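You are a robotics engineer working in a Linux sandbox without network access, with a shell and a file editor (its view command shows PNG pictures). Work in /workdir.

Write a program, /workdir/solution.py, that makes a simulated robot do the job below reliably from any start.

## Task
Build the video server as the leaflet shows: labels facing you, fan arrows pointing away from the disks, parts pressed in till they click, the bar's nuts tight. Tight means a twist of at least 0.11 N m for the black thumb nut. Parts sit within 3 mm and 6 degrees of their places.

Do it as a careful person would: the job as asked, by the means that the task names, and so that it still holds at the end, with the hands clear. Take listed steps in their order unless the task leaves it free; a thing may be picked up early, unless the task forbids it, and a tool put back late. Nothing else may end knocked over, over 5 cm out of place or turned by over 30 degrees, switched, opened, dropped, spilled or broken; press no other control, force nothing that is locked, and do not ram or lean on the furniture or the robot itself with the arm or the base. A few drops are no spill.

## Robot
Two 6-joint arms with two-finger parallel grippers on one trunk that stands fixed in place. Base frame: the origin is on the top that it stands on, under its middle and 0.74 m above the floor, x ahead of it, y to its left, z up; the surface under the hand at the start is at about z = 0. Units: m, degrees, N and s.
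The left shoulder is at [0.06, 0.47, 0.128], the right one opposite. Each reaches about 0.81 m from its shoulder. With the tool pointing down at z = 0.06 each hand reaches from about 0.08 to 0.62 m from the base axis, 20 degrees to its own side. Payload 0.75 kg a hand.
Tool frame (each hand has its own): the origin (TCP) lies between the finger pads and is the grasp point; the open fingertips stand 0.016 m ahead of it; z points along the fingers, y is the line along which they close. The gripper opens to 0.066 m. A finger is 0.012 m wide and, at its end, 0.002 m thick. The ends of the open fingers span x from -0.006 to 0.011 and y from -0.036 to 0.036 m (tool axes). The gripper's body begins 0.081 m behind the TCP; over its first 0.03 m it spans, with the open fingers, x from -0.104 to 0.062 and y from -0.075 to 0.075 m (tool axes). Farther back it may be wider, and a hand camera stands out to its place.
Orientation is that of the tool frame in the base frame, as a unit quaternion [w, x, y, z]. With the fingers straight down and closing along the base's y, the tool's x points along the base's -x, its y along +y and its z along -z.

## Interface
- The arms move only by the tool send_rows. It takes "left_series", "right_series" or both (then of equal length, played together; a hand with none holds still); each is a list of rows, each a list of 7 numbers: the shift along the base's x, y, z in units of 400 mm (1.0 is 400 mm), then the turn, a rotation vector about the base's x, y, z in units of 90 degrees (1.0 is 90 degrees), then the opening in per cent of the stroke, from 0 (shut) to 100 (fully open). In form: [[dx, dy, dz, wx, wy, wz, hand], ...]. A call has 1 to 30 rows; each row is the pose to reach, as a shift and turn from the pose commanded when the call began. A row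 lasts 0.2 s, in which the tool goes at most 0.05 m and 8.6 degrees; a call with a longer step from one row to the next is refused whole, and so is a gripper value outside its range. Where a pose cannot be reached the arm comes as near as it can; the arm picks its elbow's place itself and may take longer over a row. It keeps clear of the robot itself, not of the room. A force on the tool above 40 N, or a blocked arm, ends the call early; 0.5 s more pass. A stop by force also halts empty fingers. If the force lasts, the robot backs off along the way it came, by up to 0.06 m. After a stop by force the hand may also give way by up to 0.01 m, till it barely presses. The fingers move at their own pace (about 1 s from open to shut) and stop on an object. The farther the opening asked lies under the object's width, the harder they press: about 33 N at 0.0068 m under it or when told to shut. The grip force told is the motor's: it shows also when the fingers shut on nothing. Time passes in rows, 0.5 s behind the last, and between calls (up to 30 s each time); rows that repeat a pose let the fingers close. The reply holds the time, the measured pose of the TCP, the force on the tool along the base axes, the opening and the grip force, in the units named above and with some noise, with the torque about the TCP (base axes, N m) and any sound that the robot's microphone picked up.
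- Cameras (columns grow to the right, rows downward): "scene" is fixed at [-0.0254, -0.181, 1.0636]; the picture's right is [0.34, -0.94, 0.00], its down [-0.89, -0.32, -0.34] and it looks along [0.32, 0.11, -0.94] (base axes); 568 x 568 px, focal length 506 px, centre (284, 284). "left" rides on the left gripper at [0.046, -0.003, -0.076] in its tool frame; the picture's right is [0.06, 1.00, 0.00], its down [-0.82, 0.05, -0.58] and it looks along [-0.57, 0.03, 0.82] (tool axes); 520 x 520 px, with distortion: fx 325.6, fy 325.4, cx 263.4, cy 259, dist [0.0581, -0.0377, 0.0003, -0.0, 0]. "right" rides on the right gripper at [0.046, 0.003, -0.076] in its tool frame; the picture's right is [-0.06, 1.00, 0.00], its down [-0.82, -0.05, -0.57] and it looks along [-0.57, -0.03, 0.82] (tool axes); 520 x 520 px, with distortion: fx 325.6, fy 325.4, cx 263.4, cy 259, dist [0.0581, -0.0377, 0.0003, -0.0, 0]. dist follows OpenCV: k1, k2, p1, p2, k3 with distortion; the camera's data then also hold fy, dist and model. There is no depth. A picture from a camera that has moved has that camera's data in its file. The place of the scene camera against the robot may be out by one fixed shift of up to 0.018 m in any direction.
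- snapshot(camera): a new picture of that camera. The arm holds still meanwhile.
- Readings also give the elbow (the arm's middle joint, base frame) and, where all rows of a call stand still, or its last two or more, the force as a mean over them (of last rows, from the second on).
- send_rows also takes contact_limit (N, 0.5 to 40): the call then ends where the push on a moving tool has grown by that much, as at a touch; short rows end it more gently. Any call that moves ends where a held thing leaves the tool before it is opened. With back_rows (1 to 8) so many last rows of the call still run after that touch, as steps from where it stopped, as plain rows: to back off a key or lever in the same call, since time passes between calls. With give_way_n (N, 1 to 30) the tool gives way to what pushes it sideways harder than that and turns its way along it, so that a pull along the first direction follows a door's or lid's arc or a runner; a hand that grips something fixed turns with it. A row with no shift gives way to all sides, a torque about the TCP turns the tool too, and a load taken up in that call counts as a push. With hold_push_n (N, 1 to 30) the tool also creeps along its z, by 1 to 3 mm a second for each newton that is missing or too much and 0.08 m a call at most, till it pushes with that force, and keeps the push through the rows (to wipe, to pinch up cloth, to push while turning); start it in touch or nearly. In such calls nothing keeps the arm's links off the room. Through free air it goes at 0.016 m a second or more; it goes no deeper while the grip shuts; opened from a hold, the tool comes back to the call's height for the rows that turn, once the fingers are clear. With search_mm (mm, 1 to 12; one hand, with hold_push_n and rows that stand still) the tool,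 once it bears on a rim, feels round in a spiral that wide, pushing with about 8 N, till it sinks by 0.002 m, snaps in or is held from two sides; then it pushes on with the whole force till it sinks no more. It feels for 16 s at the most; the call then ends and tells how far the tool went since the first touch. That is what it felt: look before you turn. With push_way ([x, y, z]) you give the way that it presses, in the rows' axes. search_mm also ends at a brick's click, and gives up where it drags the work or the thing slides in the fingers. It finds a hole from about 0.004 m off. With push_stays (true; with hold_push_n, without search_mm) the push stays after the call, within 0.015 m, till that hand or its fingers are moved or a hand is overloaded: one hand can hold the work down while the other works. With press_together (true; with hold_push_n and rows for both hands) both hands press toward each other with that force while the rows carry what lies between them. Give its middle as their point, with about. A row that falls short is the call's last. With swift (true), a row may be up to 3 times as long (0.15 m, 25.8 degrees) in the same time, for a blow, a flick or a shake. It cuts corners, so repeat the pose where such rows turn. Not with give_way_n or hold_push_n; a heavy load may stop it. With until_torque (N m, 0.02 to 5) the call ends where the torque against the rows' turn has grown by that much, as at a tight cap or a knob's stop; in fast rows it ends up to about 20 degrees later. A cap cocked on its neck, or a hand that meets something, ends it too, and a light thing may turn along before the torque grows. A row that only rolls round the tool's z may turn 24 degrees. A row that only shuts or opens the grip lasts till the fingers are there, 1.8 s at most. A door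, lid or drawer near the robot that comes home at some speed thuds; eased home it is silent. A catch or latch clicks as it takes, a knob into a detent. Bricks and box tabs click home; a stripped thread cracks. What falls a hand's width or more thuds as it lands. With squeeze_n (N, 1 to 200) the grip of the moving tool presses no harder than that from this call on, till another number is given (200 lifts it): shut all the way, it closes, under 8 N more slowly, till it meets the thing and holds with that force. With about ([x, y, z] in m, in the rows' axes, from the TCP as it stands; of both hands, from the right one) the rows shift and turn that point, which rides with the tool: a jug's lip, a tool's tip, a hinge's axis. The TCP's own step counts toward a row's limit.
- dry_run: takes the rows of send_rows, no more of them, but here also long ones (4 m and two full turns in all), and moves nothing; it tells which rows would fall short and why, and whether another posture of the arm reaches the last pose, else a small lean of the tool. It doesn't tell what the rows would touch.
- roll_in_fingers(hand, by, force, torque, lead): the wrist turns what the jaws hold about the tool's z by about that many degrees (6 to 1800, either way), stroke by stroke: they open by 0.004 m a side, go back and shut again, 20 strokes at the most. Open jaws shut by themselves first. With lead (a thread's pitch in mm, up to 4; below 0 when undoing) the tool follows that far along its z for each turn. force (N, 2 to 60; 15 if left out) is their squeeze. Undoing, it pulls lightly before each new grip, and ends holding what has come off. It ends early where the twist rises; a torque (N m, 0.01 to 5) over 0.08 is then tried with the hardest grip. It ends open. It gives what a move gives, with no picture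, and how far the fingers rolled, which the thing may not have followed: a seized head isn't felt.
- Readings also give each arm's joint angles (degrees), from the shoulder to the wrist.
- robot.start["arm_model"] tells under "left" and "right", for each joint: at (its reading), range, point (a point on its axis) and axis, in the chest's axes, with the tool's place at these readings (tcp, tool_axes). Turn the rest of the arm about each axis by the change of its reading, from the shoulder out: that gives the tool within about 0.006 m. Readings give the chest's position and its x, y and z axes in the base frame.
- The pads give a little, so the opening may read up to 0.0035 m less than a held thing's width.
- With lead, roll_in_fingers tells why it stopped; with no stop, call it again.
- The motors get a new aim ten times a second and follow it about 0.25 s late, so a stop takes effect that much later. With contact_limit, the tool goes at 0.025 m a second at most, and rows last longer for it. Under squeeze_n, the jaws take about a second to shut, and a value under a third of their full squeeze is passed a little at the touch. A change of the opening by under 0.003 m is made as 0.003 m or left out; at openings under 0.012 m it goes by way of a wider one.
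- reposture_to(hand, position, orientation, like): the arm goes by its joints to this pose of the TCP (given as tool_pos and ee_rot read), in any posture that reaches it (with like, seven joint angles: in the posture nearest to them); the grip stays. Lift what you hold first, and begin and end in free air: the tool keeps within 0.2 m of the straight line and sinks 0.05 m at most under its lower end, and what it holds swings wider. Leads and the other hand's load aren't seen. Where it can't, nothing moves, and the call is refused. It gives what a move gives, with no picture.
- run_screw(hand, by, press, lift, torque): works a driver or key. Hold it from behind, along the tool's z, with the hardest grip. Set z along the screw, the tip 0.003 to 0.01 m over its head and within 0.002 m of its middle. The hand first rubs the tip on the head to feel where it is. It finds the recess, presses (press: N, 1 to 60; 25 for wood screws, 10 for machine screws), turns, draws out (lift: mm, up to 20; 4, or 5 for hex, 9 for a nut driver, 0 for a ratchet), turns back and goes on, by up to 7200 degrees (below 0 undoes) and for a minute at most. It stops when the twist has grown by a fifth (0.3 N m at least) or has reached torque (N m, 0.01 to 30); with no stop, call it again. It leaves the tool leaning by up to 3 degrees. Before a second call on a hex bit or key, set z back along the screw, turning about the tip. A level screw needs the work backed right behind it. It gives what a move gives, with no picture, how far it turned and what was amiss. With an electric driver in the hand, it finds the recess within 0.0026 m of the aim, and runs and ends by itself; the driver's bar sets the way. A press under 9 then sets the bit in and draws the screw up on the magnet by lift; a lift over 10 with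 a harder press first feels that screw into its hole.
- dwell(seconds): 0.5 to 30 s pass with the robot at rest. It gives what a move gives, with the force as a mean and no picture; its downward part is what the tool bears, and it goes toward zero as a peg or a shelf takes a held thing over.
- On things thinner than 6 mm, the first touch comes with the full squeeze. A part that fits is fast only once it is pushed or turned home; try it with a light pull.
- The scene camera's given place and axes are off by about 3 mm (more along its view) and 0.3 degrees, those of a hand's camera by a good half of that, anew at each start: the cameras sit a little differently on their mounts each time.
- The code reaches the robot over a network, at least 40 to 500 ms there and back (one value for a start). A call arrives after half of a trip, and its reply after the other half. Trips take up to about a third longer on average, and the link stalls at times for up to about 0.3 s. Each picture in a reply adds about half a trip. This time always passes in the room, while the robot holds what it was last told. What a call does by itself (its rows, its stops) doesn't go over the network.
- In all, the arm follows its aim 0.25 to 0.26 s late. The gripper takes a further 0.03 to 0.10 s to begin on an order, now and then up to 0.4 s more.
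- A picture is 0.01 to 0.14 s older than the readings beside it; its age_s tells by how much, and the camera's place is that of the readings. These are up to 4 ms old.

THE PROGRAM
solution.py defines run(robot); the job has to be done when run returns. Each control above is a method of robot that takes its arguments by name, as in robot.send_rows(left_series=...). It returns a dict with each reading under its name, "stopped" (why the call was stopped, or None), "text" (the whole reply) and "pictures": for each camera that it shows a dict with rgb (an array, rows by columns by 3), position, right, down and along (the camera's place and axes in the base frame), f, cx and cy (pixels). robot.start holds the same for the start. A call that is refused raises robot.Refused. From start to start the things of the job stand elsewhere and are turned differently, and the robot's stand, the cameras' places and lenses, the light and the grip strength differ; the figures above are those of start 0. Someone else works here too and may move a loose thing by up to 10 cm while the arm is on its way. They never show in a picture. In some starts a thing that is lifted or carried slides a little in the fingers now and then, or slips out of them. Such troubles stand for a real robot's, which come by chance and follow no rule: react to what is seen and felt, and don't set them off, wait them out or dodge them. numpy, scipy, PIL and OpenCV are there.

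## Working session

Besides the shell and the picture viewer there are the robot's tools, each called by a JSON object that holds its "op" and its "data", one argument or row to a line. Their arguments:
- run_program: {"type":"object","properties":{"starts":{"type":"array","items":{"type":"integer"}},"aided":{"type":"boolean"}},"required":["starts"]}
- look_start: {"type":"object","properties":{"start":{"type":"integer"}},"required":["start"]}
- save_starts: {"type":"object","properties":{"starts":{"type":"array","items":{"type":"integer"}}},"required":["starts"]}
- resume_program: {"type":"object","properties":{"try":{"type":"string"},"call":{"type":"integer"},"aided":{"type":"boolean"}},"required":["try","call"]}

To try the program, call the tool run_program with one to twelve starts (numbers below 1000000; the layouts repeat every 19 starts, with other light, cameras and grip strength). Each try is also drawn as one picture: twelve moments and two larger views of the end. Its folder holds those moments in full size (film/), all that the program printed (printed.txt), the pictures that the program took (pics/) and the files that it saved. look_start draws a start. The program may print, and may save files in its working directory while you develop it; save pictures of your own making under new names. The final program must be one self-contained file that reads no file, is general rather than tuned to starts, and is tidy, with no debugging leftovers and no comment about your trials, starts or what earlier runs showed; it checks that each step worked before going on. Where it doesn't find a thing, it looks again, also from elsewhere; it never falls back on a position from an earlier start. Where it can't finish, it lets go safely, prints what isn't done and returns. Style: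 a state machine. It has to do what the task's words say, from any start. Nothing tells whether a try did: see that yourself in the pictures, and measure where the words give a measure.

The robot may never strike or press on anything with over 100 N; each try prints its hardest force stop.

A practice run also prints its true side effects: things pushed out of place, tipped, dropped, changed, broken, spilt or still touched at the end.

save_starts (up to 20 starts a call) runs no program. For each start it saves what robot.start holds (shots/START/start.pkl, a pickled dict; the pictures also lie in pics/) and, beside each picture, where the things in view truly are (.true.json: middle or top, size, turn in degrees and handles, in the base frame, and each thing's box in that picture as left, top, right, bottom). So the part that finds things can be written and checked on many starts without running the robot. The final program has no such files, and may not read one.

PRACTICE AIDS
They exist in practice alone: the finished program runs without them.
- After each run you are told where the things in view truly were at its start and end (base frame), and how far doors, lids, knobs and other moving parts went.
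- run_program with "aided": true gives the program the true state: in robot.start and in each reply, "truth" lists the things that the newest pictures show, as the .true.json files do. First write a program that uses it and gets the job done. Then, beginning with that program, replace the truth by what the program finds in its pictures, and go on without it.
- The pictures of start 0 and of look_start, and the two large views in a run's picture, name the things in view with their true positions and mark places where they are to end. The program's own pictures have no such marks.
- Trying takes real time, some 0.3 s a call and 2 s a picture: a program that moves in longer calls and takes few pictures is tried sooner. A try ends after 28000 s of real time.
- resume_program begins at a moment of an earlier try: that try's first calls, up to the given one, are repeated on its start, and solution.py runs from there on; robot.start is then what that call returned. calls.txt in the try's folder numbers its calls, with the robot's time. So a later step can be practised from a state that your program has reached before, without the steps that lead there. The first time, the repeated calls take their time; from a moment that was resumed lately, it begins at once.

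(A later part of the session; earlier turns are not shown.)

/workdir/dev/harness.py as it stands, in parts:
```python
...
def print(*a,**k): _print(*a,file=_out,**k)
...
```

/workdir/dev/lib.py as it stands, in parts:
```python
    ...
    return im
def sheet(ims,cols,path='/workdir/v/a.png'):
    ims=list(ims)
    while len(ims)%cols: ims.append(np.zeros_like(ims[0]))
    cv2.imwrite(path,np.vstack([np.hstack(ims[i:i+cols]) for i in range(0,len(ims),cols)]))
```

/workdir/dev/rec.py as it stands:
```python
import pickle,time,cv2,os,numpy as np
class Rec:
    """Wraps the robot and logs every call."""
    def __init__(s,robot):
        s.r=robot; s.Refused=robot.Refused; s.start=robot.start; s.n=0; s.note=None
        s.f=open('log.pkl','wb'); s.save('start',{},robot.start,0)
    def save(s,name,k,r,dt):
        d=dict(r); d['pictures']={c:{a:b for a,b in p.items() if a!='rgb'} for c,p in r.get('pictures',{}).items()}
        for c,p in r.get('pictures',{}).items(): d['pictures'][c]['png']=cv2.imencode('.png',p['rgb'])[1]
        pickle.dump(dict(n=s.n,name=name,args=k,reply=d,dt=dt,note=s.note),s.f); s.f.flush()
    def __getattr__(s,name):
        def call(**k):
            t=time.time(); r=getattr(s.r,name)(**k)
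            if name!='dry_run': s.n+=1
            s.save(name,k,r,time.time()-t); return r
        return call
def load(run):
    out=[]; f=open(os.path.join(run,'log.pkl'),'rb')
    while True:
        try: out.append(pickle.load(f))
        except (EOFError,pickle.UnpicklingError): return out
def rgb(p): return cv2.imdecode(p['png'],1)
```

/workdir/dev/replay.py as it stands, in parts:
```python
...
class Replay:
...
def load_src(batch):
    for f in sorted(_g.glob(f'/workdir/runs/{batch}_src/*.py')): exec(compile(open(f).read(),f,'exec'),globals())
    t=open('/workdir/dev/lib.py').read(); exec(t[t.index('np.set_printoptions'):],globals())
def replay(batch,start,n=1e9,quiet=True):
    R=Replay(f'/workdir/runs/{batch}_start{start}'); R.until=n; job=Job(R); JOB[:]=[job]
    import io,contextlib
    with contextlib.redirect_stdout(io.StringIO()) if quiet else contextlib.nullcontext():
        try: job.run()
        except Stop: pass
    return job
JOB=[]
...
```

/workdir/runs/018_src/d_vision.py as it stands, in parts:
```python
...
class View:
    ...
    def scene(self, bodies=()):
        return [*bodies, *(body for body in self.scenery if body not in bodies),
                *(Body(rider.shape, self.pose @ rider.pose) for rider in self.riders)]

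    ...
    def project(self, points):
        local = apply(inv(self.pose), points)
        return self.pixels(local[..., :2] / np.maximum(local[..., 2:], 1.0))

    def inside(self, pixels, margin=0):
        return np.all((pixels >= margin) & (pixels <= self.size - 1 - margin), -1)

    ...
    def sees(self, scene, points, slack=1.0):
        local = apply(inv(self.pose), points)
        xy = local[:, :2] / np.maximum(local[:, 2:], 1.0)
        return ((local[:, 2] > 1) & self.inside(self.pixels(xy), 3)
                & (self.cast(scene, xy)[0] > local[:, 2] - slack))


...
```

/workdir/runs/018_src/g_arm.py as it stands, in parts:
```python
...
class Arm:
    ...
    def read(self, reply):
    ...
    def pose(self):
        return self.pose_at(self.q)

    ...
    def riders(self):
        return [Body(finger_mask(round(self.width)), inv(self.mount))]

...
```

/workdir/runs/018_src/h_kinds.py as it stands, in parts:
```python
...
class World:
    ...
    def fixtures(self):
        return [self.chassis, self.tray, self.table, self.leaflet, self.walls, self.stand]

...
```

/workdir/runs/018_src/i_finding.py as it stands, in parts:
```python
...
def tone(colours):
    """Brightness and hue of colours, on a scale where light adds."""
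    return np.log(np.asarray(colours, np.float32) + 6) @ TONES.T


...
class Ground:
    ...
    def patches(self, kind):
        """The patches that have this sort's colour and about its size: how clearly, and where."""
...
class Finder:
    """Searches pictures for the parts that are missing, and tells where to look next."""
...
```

View /workdir/runs/018_start32/film.png

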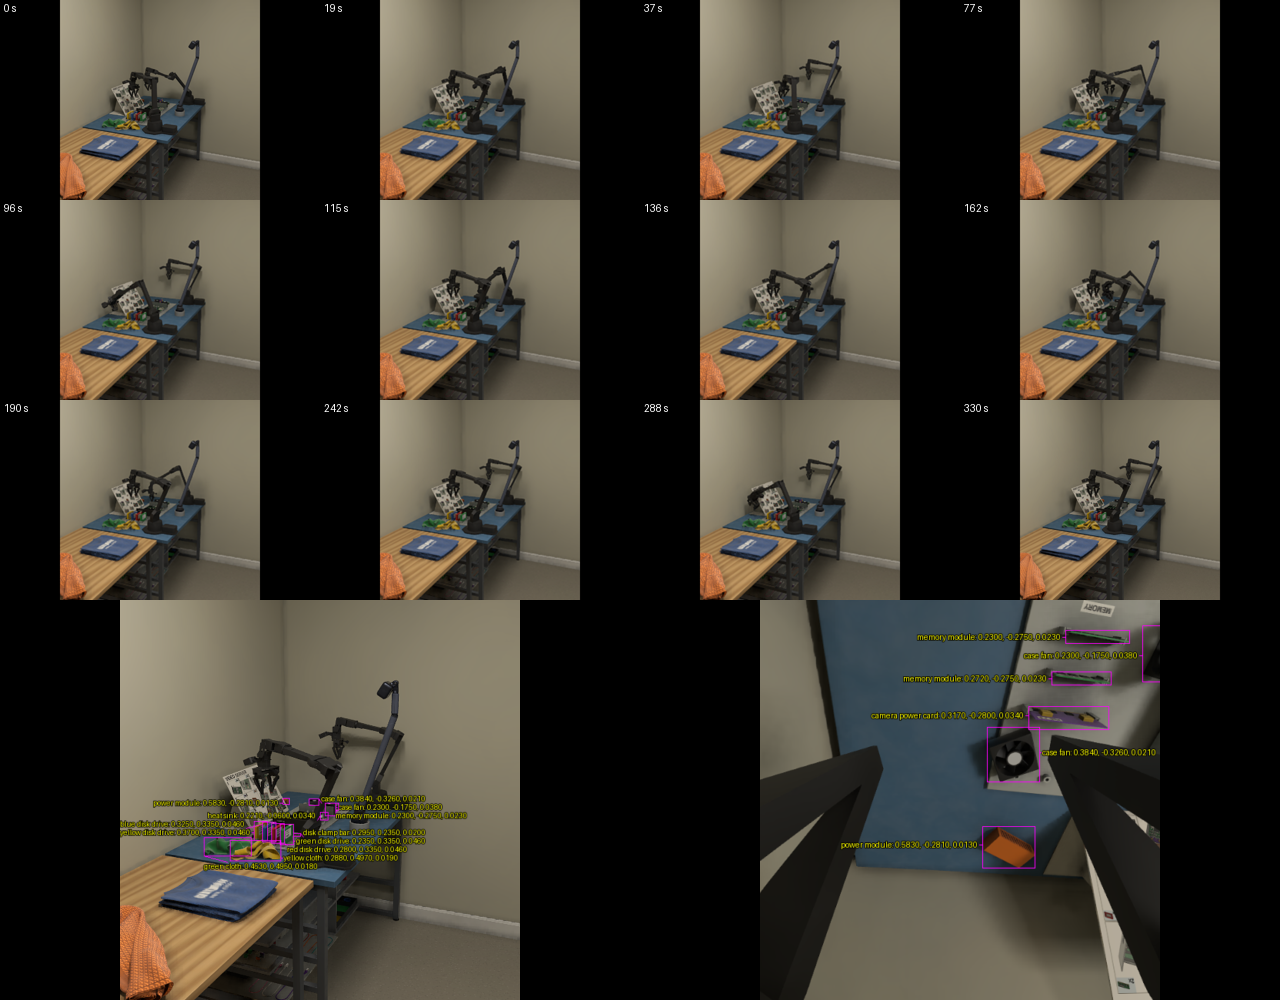

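```bash
cd /workdir; cat src/i_finding.py
```

```text
# ----------------------------------------------------------------------------
# Finding the parts in pictures
# ----------------------------------------------------------------------------

PITCH, CLOSE_BY = 2.0, 230.0
CELLS = np.mgrid[-340:440:PITCH, -660:520:PITCH, :1][..., 0].transpose(1, 2, 0).astype(np.float32)
TONES = np.array([[1 / 3, 1 / 3, 1 / 3], [1.4, -1.4, 0], [0.7, 0.7, -1.4]], np.float32)
Lead = collections.namedtuple("Lead", "promise kind point distance", defaults=(190,))


def tone(colours):
    """Brightness and hue of colours, on a scale where light adds."""
    return np.log(np.asarray(colours, np.float32) + 6) @ TONES.T


def blurred(values, weights, size):
    """The weighted mean round each cell, and the weight that went into it."""
    def box_blur(image):
        return cv2.blur(cv2.blur(image.astype(np.float32), (size, size)), (size, size))
    total = box_blur(weights)
    if values.ndim > weights.ndim:
        weights, total = weights[..., None], total[..., None]
    return box_blur(values * weights) / (total + 1e-3), total


def peaks_of(image, size, least):
    return np.argwhere((image == cv2.dilate(image, np.ones((size, size)))) & (image > least))


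class Ground:
    """The bare table and tray as a picture shows them, seen from above and freed from the light."""

    def __init__(self, view, world):
        self.view, eye = view, view.pose[:3, 3]
        reach, rough = np.clip(2.1 * eye[2], 330, 520), CELLS[::6, ::6]
        i, j = np.nonzero(view.inside(view.project(rough)) & (norm(rough - eye, axis=2) < reach))
        self.window = np.s_[6 * i.min(initial=60):6 * i.max(initial=61), 6 * j.min(initial=90):6 * j.max(initial=91)]
        self.points = points = CELLS[self.window].copy()
        points[..., 2] = world.floor(points)
        pixels = view.project(points)
        shown = view.inside(pixels, 3) & (norm(points - eye, axis=2) < reach)
        shown[shown] = view.sees(view.scene(), points[shown], 0.06)
        colours = tone(view.colours(pixels, 1.0))
        self.shown, self.change = np.zeros_like(shown), np.zeros_like(colours, np.float16)
        self.brightness, change = colours[..., 0].copy(), colours - self.bare()
        for level in (0, BOARD_TOP):
            mask = cv2.erode((shown & (points[..., 2] == level)).astype(np.uint8), np.ones((3, 3))) > 0
            usual = mask & (norm(change[..., 1:], axis=2) < 0.45)
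            if usual.sum() < 100:
                continue
            light = typical = np.median(change[usual], axis=0)
            for scatter in (0.3, 0.2):
                weights = mask * np.exp(-0.5 * ((change - light) ** 2).sum(2) / scatter ** 2)
                light = typical + blurred(change - typical, weights, 35)[0]
            self.shown |= mask
            self.change[mask] = (change - light)[mask]

    def bare(self):
        return np.where(self.points[..., 2:] > 0, tone(BOARD), tone(TABLE))

    def patches(self, kind):
        """The patches that have this sort's colour and about its size: how clearly, and where."""
        way = tone(kind.colour) - self.bare()
        along = (self.change * way).sum(2) / (way * way).sum(2)
        aside = norm(self.change - np.clip(along, 0, 1.6)[..., None] * way, axis=2)
        likeness = np.clip(along, 0, 1) * np.exp(-0.5 * (aside / (0.2 + 0.3 * norm(way, axis=2))) ** 2)
        size = int(np.sort(kind.size)[1] / PITCH / 3) * 2 + 1
        (inner, seen), (outer, _) = blurred(likeness, self.shown, size), blurred(likeness, self.shown, 3 * size)
        contrast = (inner - outer) * np.minimum(2 * seen, 1)
        return [(contrast[tuple(spot)], self, likeness, spot) for spot in peaks_of(contrast, 2 * size + 1, 0.13)]

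    def outline_guesses(self, kind, likeness, spot):
        """How well the sort's outline covers a patch, and the poses in which it does best."""
        point, reach = self.points[tuple(spot)], int(0.3 * kind.size.max() / PITCH) + 2
        half = int(0.8 * kind.size.max() / PITCH) + 6
        shown, coloured = (cv2.getRectSubPix(np.pad(image.astype(np.float32), 1), (2 * (half + reach) + 1,) * 2,
                                             (spot[1] + 1.0, spot[0] + 1.0))
                           for image in (self.shown, likeness * self.shown))
        guesses = []
        for attitude in kind.outlines:
            corners = apply(attitude, kind.shape.corners)
            pose = placed(attitude, point - Z * corners[:, 2].min())
            corners = self.view.on_level(self.view.project(corners + pose[:3, 3]), point[2])[:, :2] - point[:2]
            middle = (corners.min(0) + corners.max(0)) / 2
            inside = np.zeros((2 * half + 1,) * 2, np.uint8)
            for solid in np.split(np.rint(8 * ((corners - middle) / PITCH + half)).astype(np.int32), kind.shape.starts[1:]):
                cv2.fillConvexPoly(inside, cv2.convexHull(solid[:, ::-1]), 1, shift=3)
            rim = cv2.dilate(inside, np.ones((7, 7))) - inside
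            (filled, area), (spilt, border) = ([cv2.matchTemplate(image, mask.astype(np.float32), cv2.TM_CCORR)
                                                for image in (coloured, shown)] for mask in (inside, rim))
            score = filled / (0.75 * area + 0.25 * inside.sum() + 1) - spilt / (border + 1)
            best = np.unravel_index(score.argmax(), score.shape)
            guesses.append((score[best], shift(*(np.array(best) - reach) * PITCH - middle) @ pose))
        guesses.sort(key=lambda guess: -guess[0])
        poses = [pose for score, pose in guesses if score > guesses[0][0] - 0.3]
        sides = [int(np.abs(pose[2, :3]).argmax()) for pose in poses]
        order = np.argsort([sides[:k].count(side) for k, side in enumerate(sides)], kind="stable")
        return guesses[0][0], self.view, [poses[k] for k in order]

    def fin_guesses(self):
        """Poses of the heat sink, which has the tray's colour: a dark hole with stripes beside it."""
        ring = np.pad(np.zeros((3, 3), np.uint8), 1, constant_values=1)
        depth = (cv2.erode(self.brightness, ring) - self.brightness) * self.shown
        yaws, across = np.arange(0, 360, 3.0), np.arange(-19.5, 20)
        fins = np.stack(np.meshgrid(across, PIN_SPAN + np.linspace(-15, 15, 5), [20.5]), -1)[:, :, 0]
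        fins = np.einsum("yij,abj->yabi", spin(2, yaws), fins)
        for spot in sorted(map(tuple, peaks_of(depth, 5, 0.2)), key=lambda spot: -depth[spot])[:6]:
            hole = self.view.on_level(self.view.project(self.points[spot]), self.points[spot][2] + 7.5)
            pixels = self.view.project(hole + fins)
            slopes = np.diff(tone(self.view.colours(pixels, 0.6))[..., 0]) * self.view.inside(pixels)[..., 1:]
            stripes = np.abs(np.clip(slopes, -0.2, 0.2).mean(1) @ np.exp(2j * np.pi * across[1:] / FIN_PITCH)) / 4
            yield stripes.max(), self.view, [shift(*hole) @ rz(yaws[stripes.argmax()]) @ shift(0, PIN_SPAN, 6.5)]


class Strangers:
    """The cells at which a picture shows something of a strange hue, such as a cloth."""

    def __init__(self, ground):
        self.view, self.window, self.shown = ground.view, ground.window, ground.shown
        self.strange = ground.shown & (norm(ground.change[..., 1:], axis=2) > 0.5)


def clutter(all_strangers, parts):
    """A relief of the things that belong neither to the kit nor to its parts."""
    votes = np.zeros(CELLS.shape[:2])
    for seen in all_strangers:
        seen.strange[seen.strange] = seen.view.sees(parts, CELLS[seen.window][seen.strange])
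        votes[seen.window] += seen.shown * np.where(seen.strange, 1, -1)
    mask = cv2.morphologyEx((votes > 0).astype(np.uint8), cv2.MORPH_CLOSE, np.ones((5, 5)))
    mask = cv2.morphologyEx(mask, cv2.MORPH_OPEN, np.ones((11, 11)))
    heights = np.minimum(0.8 * PITCH * cv2.distanceTransform(mask, cv2.DIST_L2, 3), 40) + BOARD_TOP * mask
    heights, relief = np.kron(heights, np.ones((int(PITCH),) * 2)), Relief([])
    i, j = (CELLS[0, 0, :2] - Relief.LOW).astype(int)
    relief.heights[i:i + heights.shape[0], j:j + heights.shape[1]] = heights
    return relief


def best_views(views, part, count=3):
    """The views that show most of a part."""
    points = apply(part.pose, part.kind.skin[::max(1, len(part.kind.skin) // 60)])

    def worth(view):
        pixels = view.project(points)
        if not view.inside(pixels).any():
            return 0
        seen = view.sees([body for body in view.scene() if body is not part], points, 2).mean()
        return seen ** 2 * cv2.contourArea(cv2.convexHull(pixels.astype(np.float32))) ** 0.5

    rated = sorted(((worth(view), k) for k, view in enumerate(views)), reverse=True)
    return [views[k] for value, k in rated[:count] if value > 0.45 * rated[0][0]]


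def hue_agreement(part, views):
    """How well the pictures agree with the colours of the part's top, from 0 to 1."""
    points, misses = apply(part.pose, 0.9 * part.kind.skin), []
    points = points[points[:, 2] > np.interp(0.75, (0, 1), (points[:, 2].min(), points[:, 2].max()))]
    for view in views:
        pixels = view.project(points[::max(1, len(points) // 60)])
        _, hit, expected = view.cast(view.scene([part]), view.slopes(pixels))
        shown = view.inside(pixels) & (hit == 0)
        if shown.any():
            seen, hue = tone(view.colours(pixels[shown], 1.0))[:, 1:], tone(expected[shown])[:, 1:]
            strength = np.clip((seen * hue).sum(1) / ((hue * hue).sum(1) + 1e-6), 0.5, 1.3)
            misses += list(norm(seen - strength[:, None] * hue, axis=1))
    return 1 / (1 + (np.median(misses) / (0.6 + 0.15 * norm(tone(part.kind.colour)[1:]))) ** 4) if misses else 0


def rate(part, fit, views):
    """How surely a fit shows the part. Chance fits come more easily from afar."""
    far = all(norm(view.pose[:3, 3] - part.pose[:3, 3]) > CLOSE_BY for view in views)
    return fit.share * min(fit.count / 16, 1) * hue_agreement(part, views) * (0.84 if far else 1)


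def fit_part(part, views, world, *doubts):
    """Lays a resting part on its edges, trying each doubt: how far it may be off, in mm."""
    start, results = part.pose if part.carrier else world.settled(part.kind, part.pose), []
    for doubt in doubts:
        tilt = 0.5 + (np.abs(start[2, :3]).max() < 0.999) * (1 + doubt / 3)
        prior = spread(doubt, doubt, 0.2 + tilt / 2, tilt, tilt, min(10, deg(1.6 * doubt / part.kind.size.max())))
        part.pose = start
        prior = {world.tray: spread(0.3, 0.4, 0.3, 0.4, 0.4, 0.3),
                 world.chassis: spread(doubt / 2, doubt / 2, 2 + doubt, 1 + doubt, 1 + doubt, doubt)}.get(part.carrier, prior)
        fit = align(views, [part], start[:3, 3], prior)
        results.append((rate(part, fit, views), part.pose))
    part.share, part.pose = max(results, key=lambda result: result[0])
    return part.share


def read_marks(part, view):
    """Adds what a view shows of the part's marks, and turns the part to its likeliest twin pose."""
    twins = part.kind.twins
    poses = part.pose @ twins
    for k, part.pose in enumerate(poses if len(twins) > 1 else ()):
        edges = Edges(view, view.scene([part]), [part], part.pose[:3, 3], reach=1.5, marks_only=True)
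        if edges.count:
            part.evidence[k] += edges.weight @ (edges.likeness.max(1) - 0.5)
    best = part.evidence.argmax()
    part.pose = poses[best]
    part.evidence = part.evidence[[np.abs(twins - twins[best] @ twin).sum((1, 2)).argmin() for twin in twins]]


def find_leaflet(world, views):
    """Lays the leaflet, which leans behind the kit, on its edges."""
    leaflet, results = world.leaflet, []
    points = apply(LEAFLET_PLACE, LEAFLET.points[LEAFLET.points[:, 2] < 120])
    views = sorted(views, key=lambda view: -view.inside(view.project(points)).sum())[:6]
    for y in range(-40, 41, 20):
        leaflet.pose = shift(y=y) @ LEAFLET_PLACE
        fit = align(views, [leaflet], leaflet.pose[:3, 3], spread(7, 8, 0.1, 0.1, 2, 1.2), finest=1.8)
        results.append((fit.share, leaflet.pose))
    leaflet.pose = max(results, key=lambda result: result[0])[1]


class Finder:
    """Searches pictures for the parts that are missing, and tells where to look next."""

    def __init__(self, world):
        self.world, self.views, self.strangers = world, [], []
        self.leads, self.visited, self.fruitless = [], [], 0
        self.coverage = np.zeros(CELLS.shape[:2], np.float32)

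    def missing(self):
        wanted = collections.Counter(kind for kind, _ in STEPS)
        return wanted - collections.Counter(part.kind for part in self.world.parts)

    def search(self, views):
        self.views = self.views[-20:] + views
        self.fruitless += 1
        for kind in self.missing():
            self.keep(self.in_racks(kind))
        grounds = [Ground(view, self.world) for view in views]
        for ground in grounds:
            distance = norm(ground.points - ground.view.pose[:3, 3], axis=2)
            self.coverage[ground.window] += ground.shown * (250 / distance) ** 3
            self.strangers.append(Strangers(ground))
        for kind, count in sorted(self.missing().items(), key=lambda item: -item[0].size.prod()):
            if kind.ups:
                self.keep(self.on_ground(kind, grounds, count))
        self.world.clutter = clutter(self.strangers, self.world.parts)

    def keep(self, parts):
        for part in sorted(parts, key=lambda part: -part.share):
            if part.kind not in self.missing() or not self.has_room(part):
                continue
            if part.share > part.kind.least_share:
                self.world.parts.append(part)
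                self.fruitless = 0
                for view in self.views:
                    view.scenery.append(part)
            else:
                self.leads.append(Lead(part.share / part.kind.least_share, part.kind, part.pose[:3, 3]))

    def has_room(self, part):
        if part.carrier:
            return all(norm(part.pose[:3, 3] - other.pose[:3, 3]) > 20 for other in self.world.parts)
        points = apply(part.pose, 0.85 * part.kind.skin)
        heights = self.world.relief(cloths=False).height(points[:, 0], points[:, 1])
        return np.mean(heights > BOARD_TOP + 3) < 0.04

    def confirm(self, part):
        views = best_views(self.views, part, 6)
        if views and part.share > 0.5 * part.kind.least_share:
            for view in views:
                read_marks(part, view)
            fit_part(part, views[:3], self.world, 1, 2.5)
        return part

    def in_racks(self, kind):
        for rack in kind.racks:
            part = Part(kind, self.world.tray.pose @ rack, self.world.tray)
            fit_part(part, best_views(self.views, part, 2), self.world, 0)
            yield self.confirm(part)

    def sightings(self, kind, grounds, most):
        if kind is HEAT_SINK:
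            return [guess for ground in grounds for guess in ground.fin_guesses()]
        patches = sorted((patch for ground in grounds for patch in ground.patches(kind)), key=lambda patch: -patch[0])
        points, sightings = [], []
        for _, ground, likeness, spot in patches:
            point = ground.points[tuple(spot)]
            if (len(points) < most and ground.view.sees(self.world.parts, point[None])[0]
                    and sum(norm(point - other) < 0.7 * kind.size.max() for other in points) < 2):
                points.append(point)
                sightings.append(ground.outline_guesses(kind, likeness, spot))
        return sightings

    def on_ground(self, kind, grounds, count):
        """Fits the sort to the best sightings, and to the very best in many attitudes."""
        most, sure, parts = 4 + int(len(grounds) * count / 3), [], []
        doubts = [1.3] if kind is HEAT_SINK else [2 + kind.size.max() / 25, 12][:1 + (kind is CASE_FAN)]
        for score, view, poses in sorted(self.sightings(kind, grounds, most + 6), key=lambda sighting: -sighting[0]):
            if len(parts) < most and score > 0.2 and view.sees(sure, poses[0][None, :3, 3], 0)[0]:
                guesses = [guess for guess in (Part(kind, pose) for pose in poses) if self.has_room(guess)]
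                guesses = guesses[:18 if len(parts) - len(sure) < 2 else 4]
                if not guesses:
                    continue
                shown = best_views(self.views, guesses[0], 2) or [view]
                for guess in guesses:
                    if fit_part(guess, shown, self.world, *doubts) > kind.least_share + 0.1:
                        break
                best = self.confirm(max(guesses, key=lambda guess: guess.share))
                parts.append(best)
                sure += [best] * int(best.share > kind.least_share + 0.03)
                self.leads.append(Lead(1.3 * score * (best not in sure), kind, poses[0][:3, 3]))
                if len(sure) == count:
                    break
        return parts

    def revisit(self, view, wanted):
        """Fits a part and its neighbours to a close view. Those that are gone are forgotten."""
        for part in [part for part in self.world.parts if not part.built]:
            points = apply(part.pose, part.kind.skin[::max(1, len(part.kind.skin) // 60)])
            shown = view.sees([body for body in view.scene() if body is not part], points, 2).mean()
            if part is wanted or (shown > 0.8 and not part.carrier
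                                  and norm(part.pose[:3, 3] - wanted.pose[:3, 3]) < 110):
                before = part.pose
                if fit_part(part, [view], self.world, 1, 2 + part.kind.size.max() / 25) > 0.8 * part.kind.least_share:
                    read_marks(part, view)
                else:
                    part.pose = before
                    if part.carrier is not self.world.chassis or part.failures > 3:
                        self.forget(part)
                        view.scenery.remove(part)

    def forget(self, part):
        """Gives up on where a part was, and on all pictures that may show it there."""
        self.world.parts.remove(part)
        self.views, self.visited, self.fruitless = [], [], 0
        self.leads = [Lead(2, part.kind, part.pose[:3, 3] * [1, 1, 0], 270)]
        self.coverage += 1
        self.coverage[norm(CELLS - self.leads[0].point, axis=2) < 140] = 0

    def next_place(self, arms):
        """The best lead that has not been followed up, in turns with what has been seen least."""
        leads = [lead for lead in self.leads if lead.kind in self.missing() and lead.promise > 0.55
                 and all(norm(np.r_[lead.point[:2], lead.distance] - place) > 25 for place in self.visited)]
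        if leads and len(self.visited) % 3 < 2:
            _, _, point, distance = max(leads, key=lambda lead: lead.promise)
        else:
            reach = np.min([norm((CELLS - apply(arm.calibration.base, arm.chain.shoulder))[..., :2], axis=2)
                            for arm in arms], 0)
            ahead = apply(inv(self.world.stand.pose), CELLS)
            free = self.world.relief().height(CELLS[..., 0], CELLS[..., 1]) <= BOARD_TOP
            unseen = np.exp(-self.coverage) * free * (reach < 640) * (ahead[..., 0] > 20) * (np.abs(ahead[..., 1]) < 540)
            point = CELLS.reshape(-1, 3)[cv2.GaussianBlur(unseen.astype(np.float32), (0, 0), 14).argmax()]
            self.coverage[norm(CELLS - point, axis=2) < 50] += 1
            distance = 190
        self.visited.append(np.r_[point[:2], distance])
        return point, distance
```

```bash
cd /workdir; cat dev/replay.py; cat dev/harness.py; cat /tmp/ft.sh; cat dev/find_test.py; grep "search" runs/018_start32/out.txt | cut -c1-100 | awk '{print $1,$5,$(NF-1),$NF}' | tr '\n' ';'
```

```text
"""Replays a logged try with the source it ran with. usage: exec, then job=replay('012',start,n) stops when call n+1 is asked for."""
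import sys,glob as _g,time; sys.path.insert(0,'/workdir/dev')
import rec
class Stop(BaseException): pass
class Replay:
    class Refused(Exception): pass
    def __init__(s,run):
        s.log=rec.load(run); s.n=0; s.until=1e9; s.start=s.full(0); s.hook=None
    def full(s,n):
        r=dict(s.log[n]['reply']); r['pictures']={c:dict(p,rgb=rec.rgb(p)) for c,p in r['pictures'].items()}; return r
    def __getattr__(s,name):
        def call(**k):
            if s.n>=s.until or s.n+1>=len(s.log): raise Stop
            s.n+=1; assert s.log[s.n]['name']==name,(s.n,name,s.log[s.n]['name']); return s.full(s.n)
        return call
def load_src(batch):
    for f in sorted(_g.glob(f'/workdir/runs/{batch}_src/*.py')): exec(compile(open(f).read(),f,'exec'),globals())
    t=open('/workdir/dev/lib.py').read(); exec(t[t.index('np.set_printoptions'):],globals())
def replay(batch,start,n=1e9,quiet=True):
    R=Replay(f'/workdir/runs/{batch}_start{start}'); R.until=n; job=Job(R); JOB[:]=[job]
    import io,contextlib
    with contextlib.redirect_stdout(io.StringIO()) if quiet else contextlib.nullcontext():
        try: job.run()
        except Stop: pass
    return job
JOB=[]
def new_code(job,*names):
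    """Takes the present versions of some source files."""
    for n in names: f=_g.glob(f'/workdir/src/{n}_*.py')[0]; exec(compile(open(f).read(),f,'exec'),globals())
    for o in [job,job.finder,*job.arms,*job.finder.views,*(a.lag for a in job.arms)]: o.__class__=globals()[type(o).__name__]
import sys,time,pickle,traceback; sys.path.insert(0,'/workdir/dev')
exec(open('/workdir/dev/lib.py').read())
from rec import Rec
_out=open('out.txt','w',buffering=1); _print=print
def print(*a,**k): _print(*a,file=_out,**k)
def extra(r): return [l for l in r['text'].split('\n') if not l.startswith(('left_','right_','chest','time_s','left joints','right joints'))]
_n=[0]
def shot(view,name,bodies=None,**k):
    _n[0]+=1; cv2.imwrite('o%03d_%s.jpg'%(_n[0],name),overlay(view,view.scene(bodies or []),bodies or view.scenery,label=name,**k),[1,90])
def guarded(f):
    def run(robot):
        try: f(Rec(robot))
        except Exception: print(traceback.format_exc()); _print('EXC',traceback.format_exc()[-300:])
    return run
def truth(start=None):
    """true parts in the kit frame: list of (name, centre, yaw, tilt)"""
    import json,glob
    if start is None: start=int(os.getcwd().split('start')[-1]) if 'start' in os.getcwd() else 1
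    T=[]
    for f in glob.glob(f'/workdir/shots/{start%19}/pics/*.true.json'):
        for t in json.load(open(f))['things']:
            c=np.array(t['centre'])*1e3
            if not any(n==t['name'] and norm(c-d)<3 for n,d,*_ in T): T.append((t['name'],c,t.get('yaw'),t.get('tilt')))
    o=[c for n,c,*_ in T if n=='disk clamp bar'][0]-[10,205,20]; o[2]=0
    return [(n,c-o,y,t) for n,c,y,t in T]
cd /workdir
(python dev/find_test.py ${1:-0 1 2 3 4 5} > /tmp/ft1.txt 2>&1 & python dev/find_test.py ${2:-6 7 8 9 10 12} > /tmp/ft2.txt 2>&1; wait); cat /tmp/ft1.txt /tmp/ft2.txt | grep -v leaflet | python -c "
import sys,re
for l in sys.stdin:
    if 'leads' in l:
        if len(l)>14: print(l[:200].rstrip())
        continue
    items=l[:l.find('MISSING')].split(', ')
    print(*items[0].split(' ')[:3], [i for i in items if re.search('fan',i)], l[l.find('MISSING'):].rstrip())
" | cut -c1-330
import sys,time
exec(open('/workdir/dev/surveys.py').read())
NAMES={'black thumb nut':'thumb nut'}
def load_world(s):
    w=World(); V,d=views_of(s,[]); w.stand.pose=d['right']['base']; w.unsurveyed=[]
    for v,r in zip(V,[r for side in d for r in d[side]['views']]):
        v.scenery=w.bodies(); v.pose=r['cam']; e=v.pose
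        f=align([v],[w.chassis,w.tray],e[:3,3],spread(.5,.5,.5,.12,.12,.12),move_views=True)
        if f.share<.35 or f.count<25: v.pose=e
    return w,V,d
def report(s,w):
    T=[(NAMES.get(n,n.replace(' drive','')),c,y,t) for n,c,y,t in truth(s)]; out=[]
    for p in w.parts:
        m=[(norm(c-p.pose[:3,3]),c,y,t) for n,c,y,t in T if n==p.kind.name]; dd=min(m,key=lambda x:x[0]) if m else (99,0,0,0)
        out.append('%s%s %.2f%s%s'%('**' if dd[0]>2.5 else '',p.kind.name.split()[0 if 'disk' in p.kind.name or 'mod' in p.kind.name else -1],p.share,' e%.1f'%dd[0]+(str(p.pose[:3,3].round()) if dd[0]>2.5 else '') if dd[0]>1.5 else '','' if len(p.kind.twins)==1 else ' [%s%.0f]'%('' if len(p.likely_poses())==1 else '?',p.evidence[0]-p.evidence[1:].max())))
    return ', '.join(out)
if __name__=='__main__':
  for s in [int(a) for a in sys.argv[1:]] or sorted(RUNS):
    w,V,d=load_world(s); t=time.process_time(); find_leaflet(w,V); t1=time.process_time()-t; F=Finder(w); F.search(V); print('leaflet %.1fs'%t1,step_between(LEAFLET_PLACE,w.leaflet.pose)); cv2.imwrite('/tmp/relief%d.png'%s,np.dstack([w.relief().heights*3]*2+[np.where(w.clutter.heights>0,255,w.relief().heights*3)]).astype(np.uint8)[::-2,::-2]); pickle.dump(w.leaflet.pose,open('/tmp/leaflet%d.pkl'%s,'wb')); print('  leads',[(l.kind.name,'%.2f'%l.promise,l.point.round().tolist()) for l in sorted(F.leads,key=lambda l:-l.promise) if l.kind in F.missing()][:3])
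    print(s,'cpu %.1f'%(time.process_time()-t),report(s,w),'MISSING',[k.name for k in F.missing().elements()])
    pickle.dump([(p.kind.name,p.pose,p.carrier is not None) for p in w.parts],open('/tmp/found%d.pkl'%s,'wb'))
41 r 369.72 -195.67];43 r 29.87 -369.42];45 r 330. -528.];47 r 163.94 -250.41];49 r 135.36 -289.85];51 r [-216. -352.];54 l [308. 462.];56 l [370.73 204.39];140 r [-196. -86.];142 r -58. -540.];145 l [-88. 380.];148 r 92. -544.];151 l [-240. 260.];153 l [-126.26 98.84];156 r [-208. -202.];159 l 48.44 224.16];161 l 16.23 359.31];163 l [170. 106.];165 l [-48.81 369.67];167 l 91.03 229.96];170 r 222. -542.];173 l 67.87 343.98];175 l [133.17 344.57];177 l [352. 192.];179 l 2.54 233.84];181 l [176. -38.];184 r -58. -298.];187 l [-252. 134.];189 l [-307.96 9.87];191 l [-76. 304.];
```

```bash
cd /workdir; cat > /tmp/pin1.py <<'E'
import sys
exec(open('/workdir/dev/replay.py').read()); load_src('018')
start=int(sys.argv[1]); P=np.array(eval(sys.argv[2]),float)
allv=[]
_s=Finder.search
def s2(self,views):
    for v in views: v.n=JOB[0].robot.n
    allv.extend(views); _s(self,views)
    print(JOB[0].robot.n,'cov %.2f'%self.coverage[tuple(((P[:2]-CELLS[0,0,:2])/2).astype(int))],[(round(float(l.promise),2),l.point.round().tolist()) for l in self.leads if l.kind is PUSH_PIN and norm(l.point[:2]-P[:2])<25])
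Finder.search=s2
job=replay('018',start,quiet=True,n=1e9) if 0 else None
R=Replay(f'/workdir/runs/018_start{start}'); job=Job(R); JOB[:]=[job]
try: job.run()
except Stop: pass
tiles=[]
for k,v in enumerate(allv):
    px=v.project(P[None])
    if v.inside(px)[0]:
        s=v.sees(job.world.fixtures()+v.riders[:0],P[None],2)[0]
        x,y=px[0].astype(int); print(k,v.n,px[0].round(),'sees',s,v.sees(v.scene(),P[None],2)[0],'dist %.0f'%norm(v.pose[:3,3]-P))
        if s:
            im=np.pad(v.rgb if hasattr(v,'rgb') else v.image,((50,50),(50,50),(0,0)))[y:y+100,x:x+100].astype(np.uint8); im=cv2.resize(im,(250,250),interpolation=cv2.INTER_CUBIC); cv2.putText(im,'%d/%d'%(k,v.n),(3,14),0,.5,(255,255,0)); tiles.append(im)
while len(tiles)%5: tiles.append(tiles[0]*0)
cv2.imwrite('/workdir/v/a.png',np.vstack([np.hstack(tiles[i:i+5]) for i in range(0,len(tiles),5)])[...,::-1])
E
sed -n 1,60p src/d_vision.py; python /tmp/pin1.py 32 "(132,-92,15)" 2>&1 | grep -v "^Not done" | cut -c1-150 | tail -70
```

```text
# ----------------------------------------------------------------------------
# Pictures, and fitting shapes to their edges
# ----------------------------------------------------------------------------

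class View:
    """A picture with its lens, the camera's pose and what is known to be in it: the
    scenery, and the riders, whose poses are given in the camera's frame."""

    def __init__(self, picture, pose, scenery=(), riders=()):
        self.rgb, self.pose, self.scenery, self.riders = picture["rgb"], pose, scenery, riders
        self.focal = np.array([picture["f"], picture.get("fy", picture["f"])], float)
        self.centre = np.array([picture["cx"], picture["cy"]], float)
        self.lens = np.array(picture.get("dist", np.zeros(5)), float)
        self.size = np.array(self.rgb.shape[1::-1])

    def scene(self, bodies=()):
        return [*bodies, *(body for body in self.scenery if body not in bodies),
                *(Body(rider.shape, self.pose @ rider.pose) for rider in self.riders)]

    def bend(self, xy):
        x, y = xy[..., 0], xy[..., 1]
        k1, k2, p1, p2, k3 = self.lens
        r = np.minimum(x * x + y * y, 1.8)
        radial = 1 + r * (k1 + r * (k2 + r * k3))
        return np.stack([x * radial + 2 * p1 * x * y + p2 * (r + 2 * x * x),
                         y * radial + 2 * p2 * x * y + p1 * (r + 2 * y * y)], -1)

    def pixels(self, xy):
        return self.bend(xy) * self.focal + self.centre

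    def slopes(self, pixels):
        bent = (np.asarray(pixels, float) - self.centre) / self.focal
        xy = bent
        for _ in range(4):
            xy = xy + bent - self.bend(xy)
        return xy

    def project(self, points):
        local = apply(inv(self.pose), points)
        return self.pixels(local[..., :2] / np.maximum(local[..., 2:], 1.0))

    def inside(self, pixels, margin=0):
        return np.all((pixels >= margin) & (pixels <= self.size - 1 - margin), -1)

    def rays(self, pixels):
        xy = self.slopes(pixels)
        return np.concatenate([xy, np.ones_like(xy[..., :1])], -1) @ self.pose[:3, :3].T

    def on_level(self, pixels, height):
        rays, eye = self.rays(pixels), self.pose[:3, 3]
        return eye + rays * (height - eye[2]) / np.minimum(rays[..., 2:], -1e-3)

    def colours(self, pixels, blur):
        """The blurred picture's colours at an array of pixels."""
        flat = pixels.reshape(len(pixels), -1, 2).astype(np.float32)
        low = np.clip([flat[..., k].min() - 3 * blur for k in (0, 1)], 0, self.size - 2).astype(int)
        high = np.clip([flat[..., k].max() + 3 * blur + 2 for k in (0, 1)], 2, self.size).astype(int)
        image = cv2.GaussianBlur(self.rgb[low[1]:high[1], low[0]:high[0]].astype(np.float32), (0, 0), blur)
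        values = cv2.remap(image, flat - low.astype(np.float32), None, cv2.INTER_LINEAR, borderMode=cv2.BORDER_REPLICATE)
        return values.reshape(pixels.shape[:-1] + (3,))
38 cov 2.58 []
41 cov 2.58 []
43 cov 2.58 []
45 cov 2.58 []
47 cov 2.58 []
49 cov 2.58 []
51 cov 2.58 []
54 cov 2.58 []
56 cov 2.58 []
The heat sink is in.
The push pin is in.
140 cov 2.58 []
142 cov 2.58 []
145 cov 2.58 []
148 cov 2.58 []
151 cov 2.58 []
153 cov 2.58 []
156 cov 2.58 []
159 cov 2.58 []
161 cov 2.58 []
163 cov 2.58 []
165 cov 2.58 []
167 cov 2.58 []
170 cov 2.58 []
173 cov 2.58 []
175 cov 2.58 []
177 cov 2.58 []
179 cov 2.58 []
181 cov 2.58 []
184 cov 2.58 []
187 cov 2.58 []
189 cov 2.58 []
191 cov 2.58 []
The push pin was not found.
0 38 [240. 263.] sees True True dist 387
1 38 [289. 133.] sees True True dist 281
2 38 [166. 267.] sees True True dist 300
3 38 [325. 510.] sees True True dist 410
5 38 [364. 453.] sees True True dist 353
9 38 [415. 275.] sees True False dist 334
10 38 [215. 216.] sees True True dist 410
11 38 [ 11. 156.] sees True True dist 352
40 177 [155. 436.] sees False False dist 458
42 181 [380. 195.] sees True False dist 208
```

View /workdir/v/a.png

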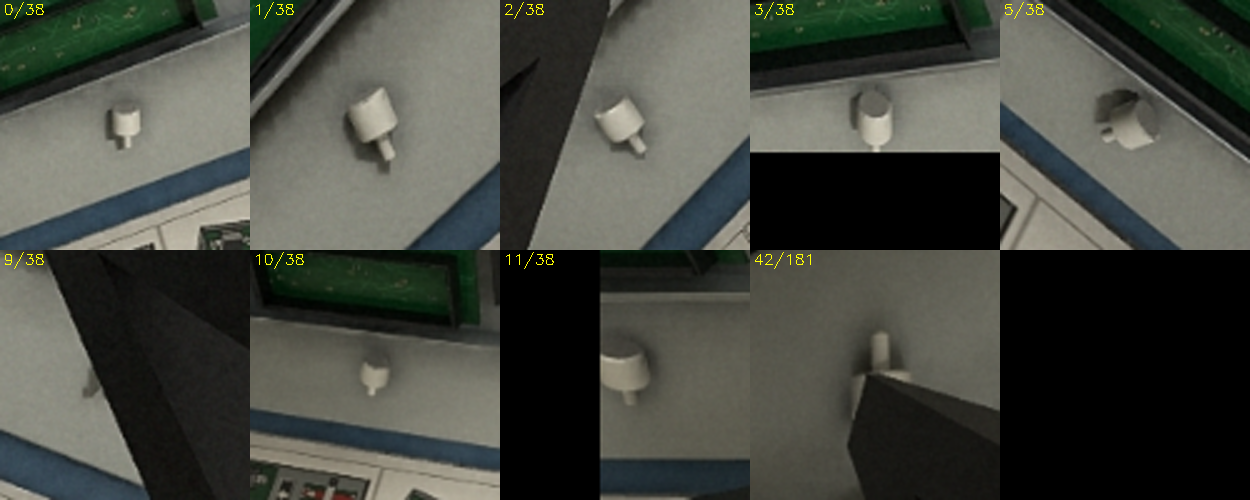

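```bash
cd /workdir; cat dev/surveys.py | head -50; cat > /tmp/pin2.py <<'E'
import sys
exec(open('/workdir/dev/replay.py').read()); load_src('018')
start=int(sys.argv[1]); P=np.array(eval(sys.argv[2]),float)
_s=Finder.sightings
def s2(self,kind,grounds,most):
    if kind is PUSH_PIN:
        pa=sorted((patch for ground in grounds for patch in ground.patches(kind)), key=lambda patch: -patch[0])
        print(len(pa),'most',most,[(round(float(c),2),g.points[tuple(s)][:2].astype(int).tolist()) for c,g,l,s in pa[:40]])
        print([(k,round(float(c),2),grounds.index(g)) for k,(c,g,l,s) in enumerate(pa) if norm(g.points[tuple(s)][:2]-P[:2])<18])
        ims=[]
        for g in grounds[:4]:
            im=np.zeros(CELLS.shape,np.float32); im[g.window]=np.where(g.shown[...,None],128+200*g.change[...,:1].astype(np.float32),[60,0,0]); ims.append(np.clip(im[60:350,80:500],0,255).astype(np.uint8)[::-1,::-1])
        cv2.imwrite('/workdir/v/a.png',cv2.resize(np.vstack([np.hstack(ims[:2]),np.hstack(ims[2:])]),None,fx=1.5,fy=1.5))
        raise Stop
    return _s(self,kind,grounds,most)
Finder.sightings=s2
replay('018',start,quiet=False)
print(WHITE,BOARD,TABLE,tone(WHITE)-tone(BOARD))
E
python /tmp/pin2.py 34 "(136,-109,15)"; python /tmp/pin2.py 32 "(132,-92,15)"
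```

```text
import pickle,glob,json
exec(open('/workdir/dev/lib.py').read())
def truth(start):
    T=[]
    for f in glob.glob(f'/workdir/shots/{start%19}/pics/*.true.json'):
        for t in json.load(open(f))['things']:
            c=np.array(t['centre'])*1e3
            if not any(n==t['name'] and norm(c-d)<3 for n,d,*_ in T): T.append((t['name'],c,t.get('yaw'),t.get('tilt')))
    o=[c for n,c,*_ in T if n=='disk clamp bar'][0]-[10,205,20]; o[2]=0
    return [(n,c-o,y,t) for n,c,y,t in T]
RUNS={int(p.split('start')[1].split('/')[0]):p for p in sorted(glob.glob('/workdir/runs/00[79]_start*/survey.pkl'))}
def views_of(start,scenery):
    d=pickle.load(open(RUNS[start],'rb')); V=[]
    for side in d:
        for v in d[side]['views']:
            p=dict(rgb=cv2.imdecode(v['png'],1),f=v['f'][0],fy=v['f'][1],cx=v['c'][0],cy=v['c'][1],dist=v['lens'])
            V.append(View(p,v['pose'],scenery,[Body(finger_mask(66),inv(d[side]['mount']))])); V[-1].side=side
    return V,d
75 most 21 [(0.63, [28, -212]), (0.63, [82, -226]), (0.63, [110, -238]), (0.63, [96, -252]), (0.61, [28, -238]), (0.57, [184, -460]), (0.57, [-106, -376]), (0.56, [190, -462]), (0.52, [-104, -376]), (0.52, [66, -274]), (0.51, [202, -464]), (0.5, [202, -468]), (0.46, [166, -176]), (0.45, [142, -114]), (0.45, [-112, -372]), (0.41, [-2, 230]), (0.41, [136, -108]), (0.39, [136, -106]), (0.37, [44, 230]), (0.36, [166, -256]), (0.34, [-100, -376]), (0.33, [140, -108]), (0.33, [148, -110]), (0.32, [-92, -392]), (0.28, [370, 190]), (0.24, [314, -280]), (0.24, [116, -222]), (0.23, [118, 348]), (0.23, [-80, 476]), (0.23, [-4, 226]), (0.23, [166, -256]), (0.23, [10, 496]), (0.22, [132, -176]), (0.22, [96, -206]), (0.22, [86, -212]), (0.21, [-2, 494]), (0.21, [42, 230]), (0.2, [100, 466]), (0.2, [124, -230]), (0.2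, [-76, 476])]
[(13, 0.45, 10), (16, 0.41, 2), (17, 0.39, 1), (21, 0.33, 0), (22, 0.33, 3)]
(190, 185, 172) (132, 130, 122) (58, 80, 100) [0.34 0.02 0.02]
113 most 21 [(0.65, [102, -364]), (0.65, [100, -366]), (0.63, [-36, -224]), (0.63, [-10, -238]), (0.59, [-48, -276]), (0.59, [-10, -392]), (0.57, [30, -374]), (0.56, [-6, -394]), (0.56, [134, -100]), (0.54, [-56, -242]), (0.54, [-30, -268]), (0.51, [144, -94]), (0.51, [166, -256]), (0.47, [138, -98]), (0.42, [130, -90]), (0.42, [132, -94]), (0.4, [136, -92]), (0.38, [374, -200]), (0.38, [374, -200]), (0.37, [140, -236]), (0.37, [122, -376]), (0.37, [16, -376]), (0.36, [374, -200]), (0.35, [0, -212]), (0.35, [-4, 224]), (0.34, [32, -376]), (0.34, [142, -86]), (0.34, [374, 206]), (0.33, [130, -390]), (0.31, [118, -376]), (0.3, [110, -236]), (0.3, [30, 376]), (0.28, [-6, 228]), (0.27, [124, -390]), (0.25, [12, 498]), (0.25, [128, -218]), (0.24, [60, 372]), (0.24, [14, -376]), (0.23, [166, -314]), (0.23, [44, 228])]
[(8, 0.56, 11), (11, 0.51, 3), (13, 0.47, 10), (14, 0.42, 1), (15, 0.42, 2), (16, 0.4, 0), (26, 0.34, 5)]
(190, 185, 172) (132, 130, 122) (58, 80, 100) [0.34 0.02 0.02]
```

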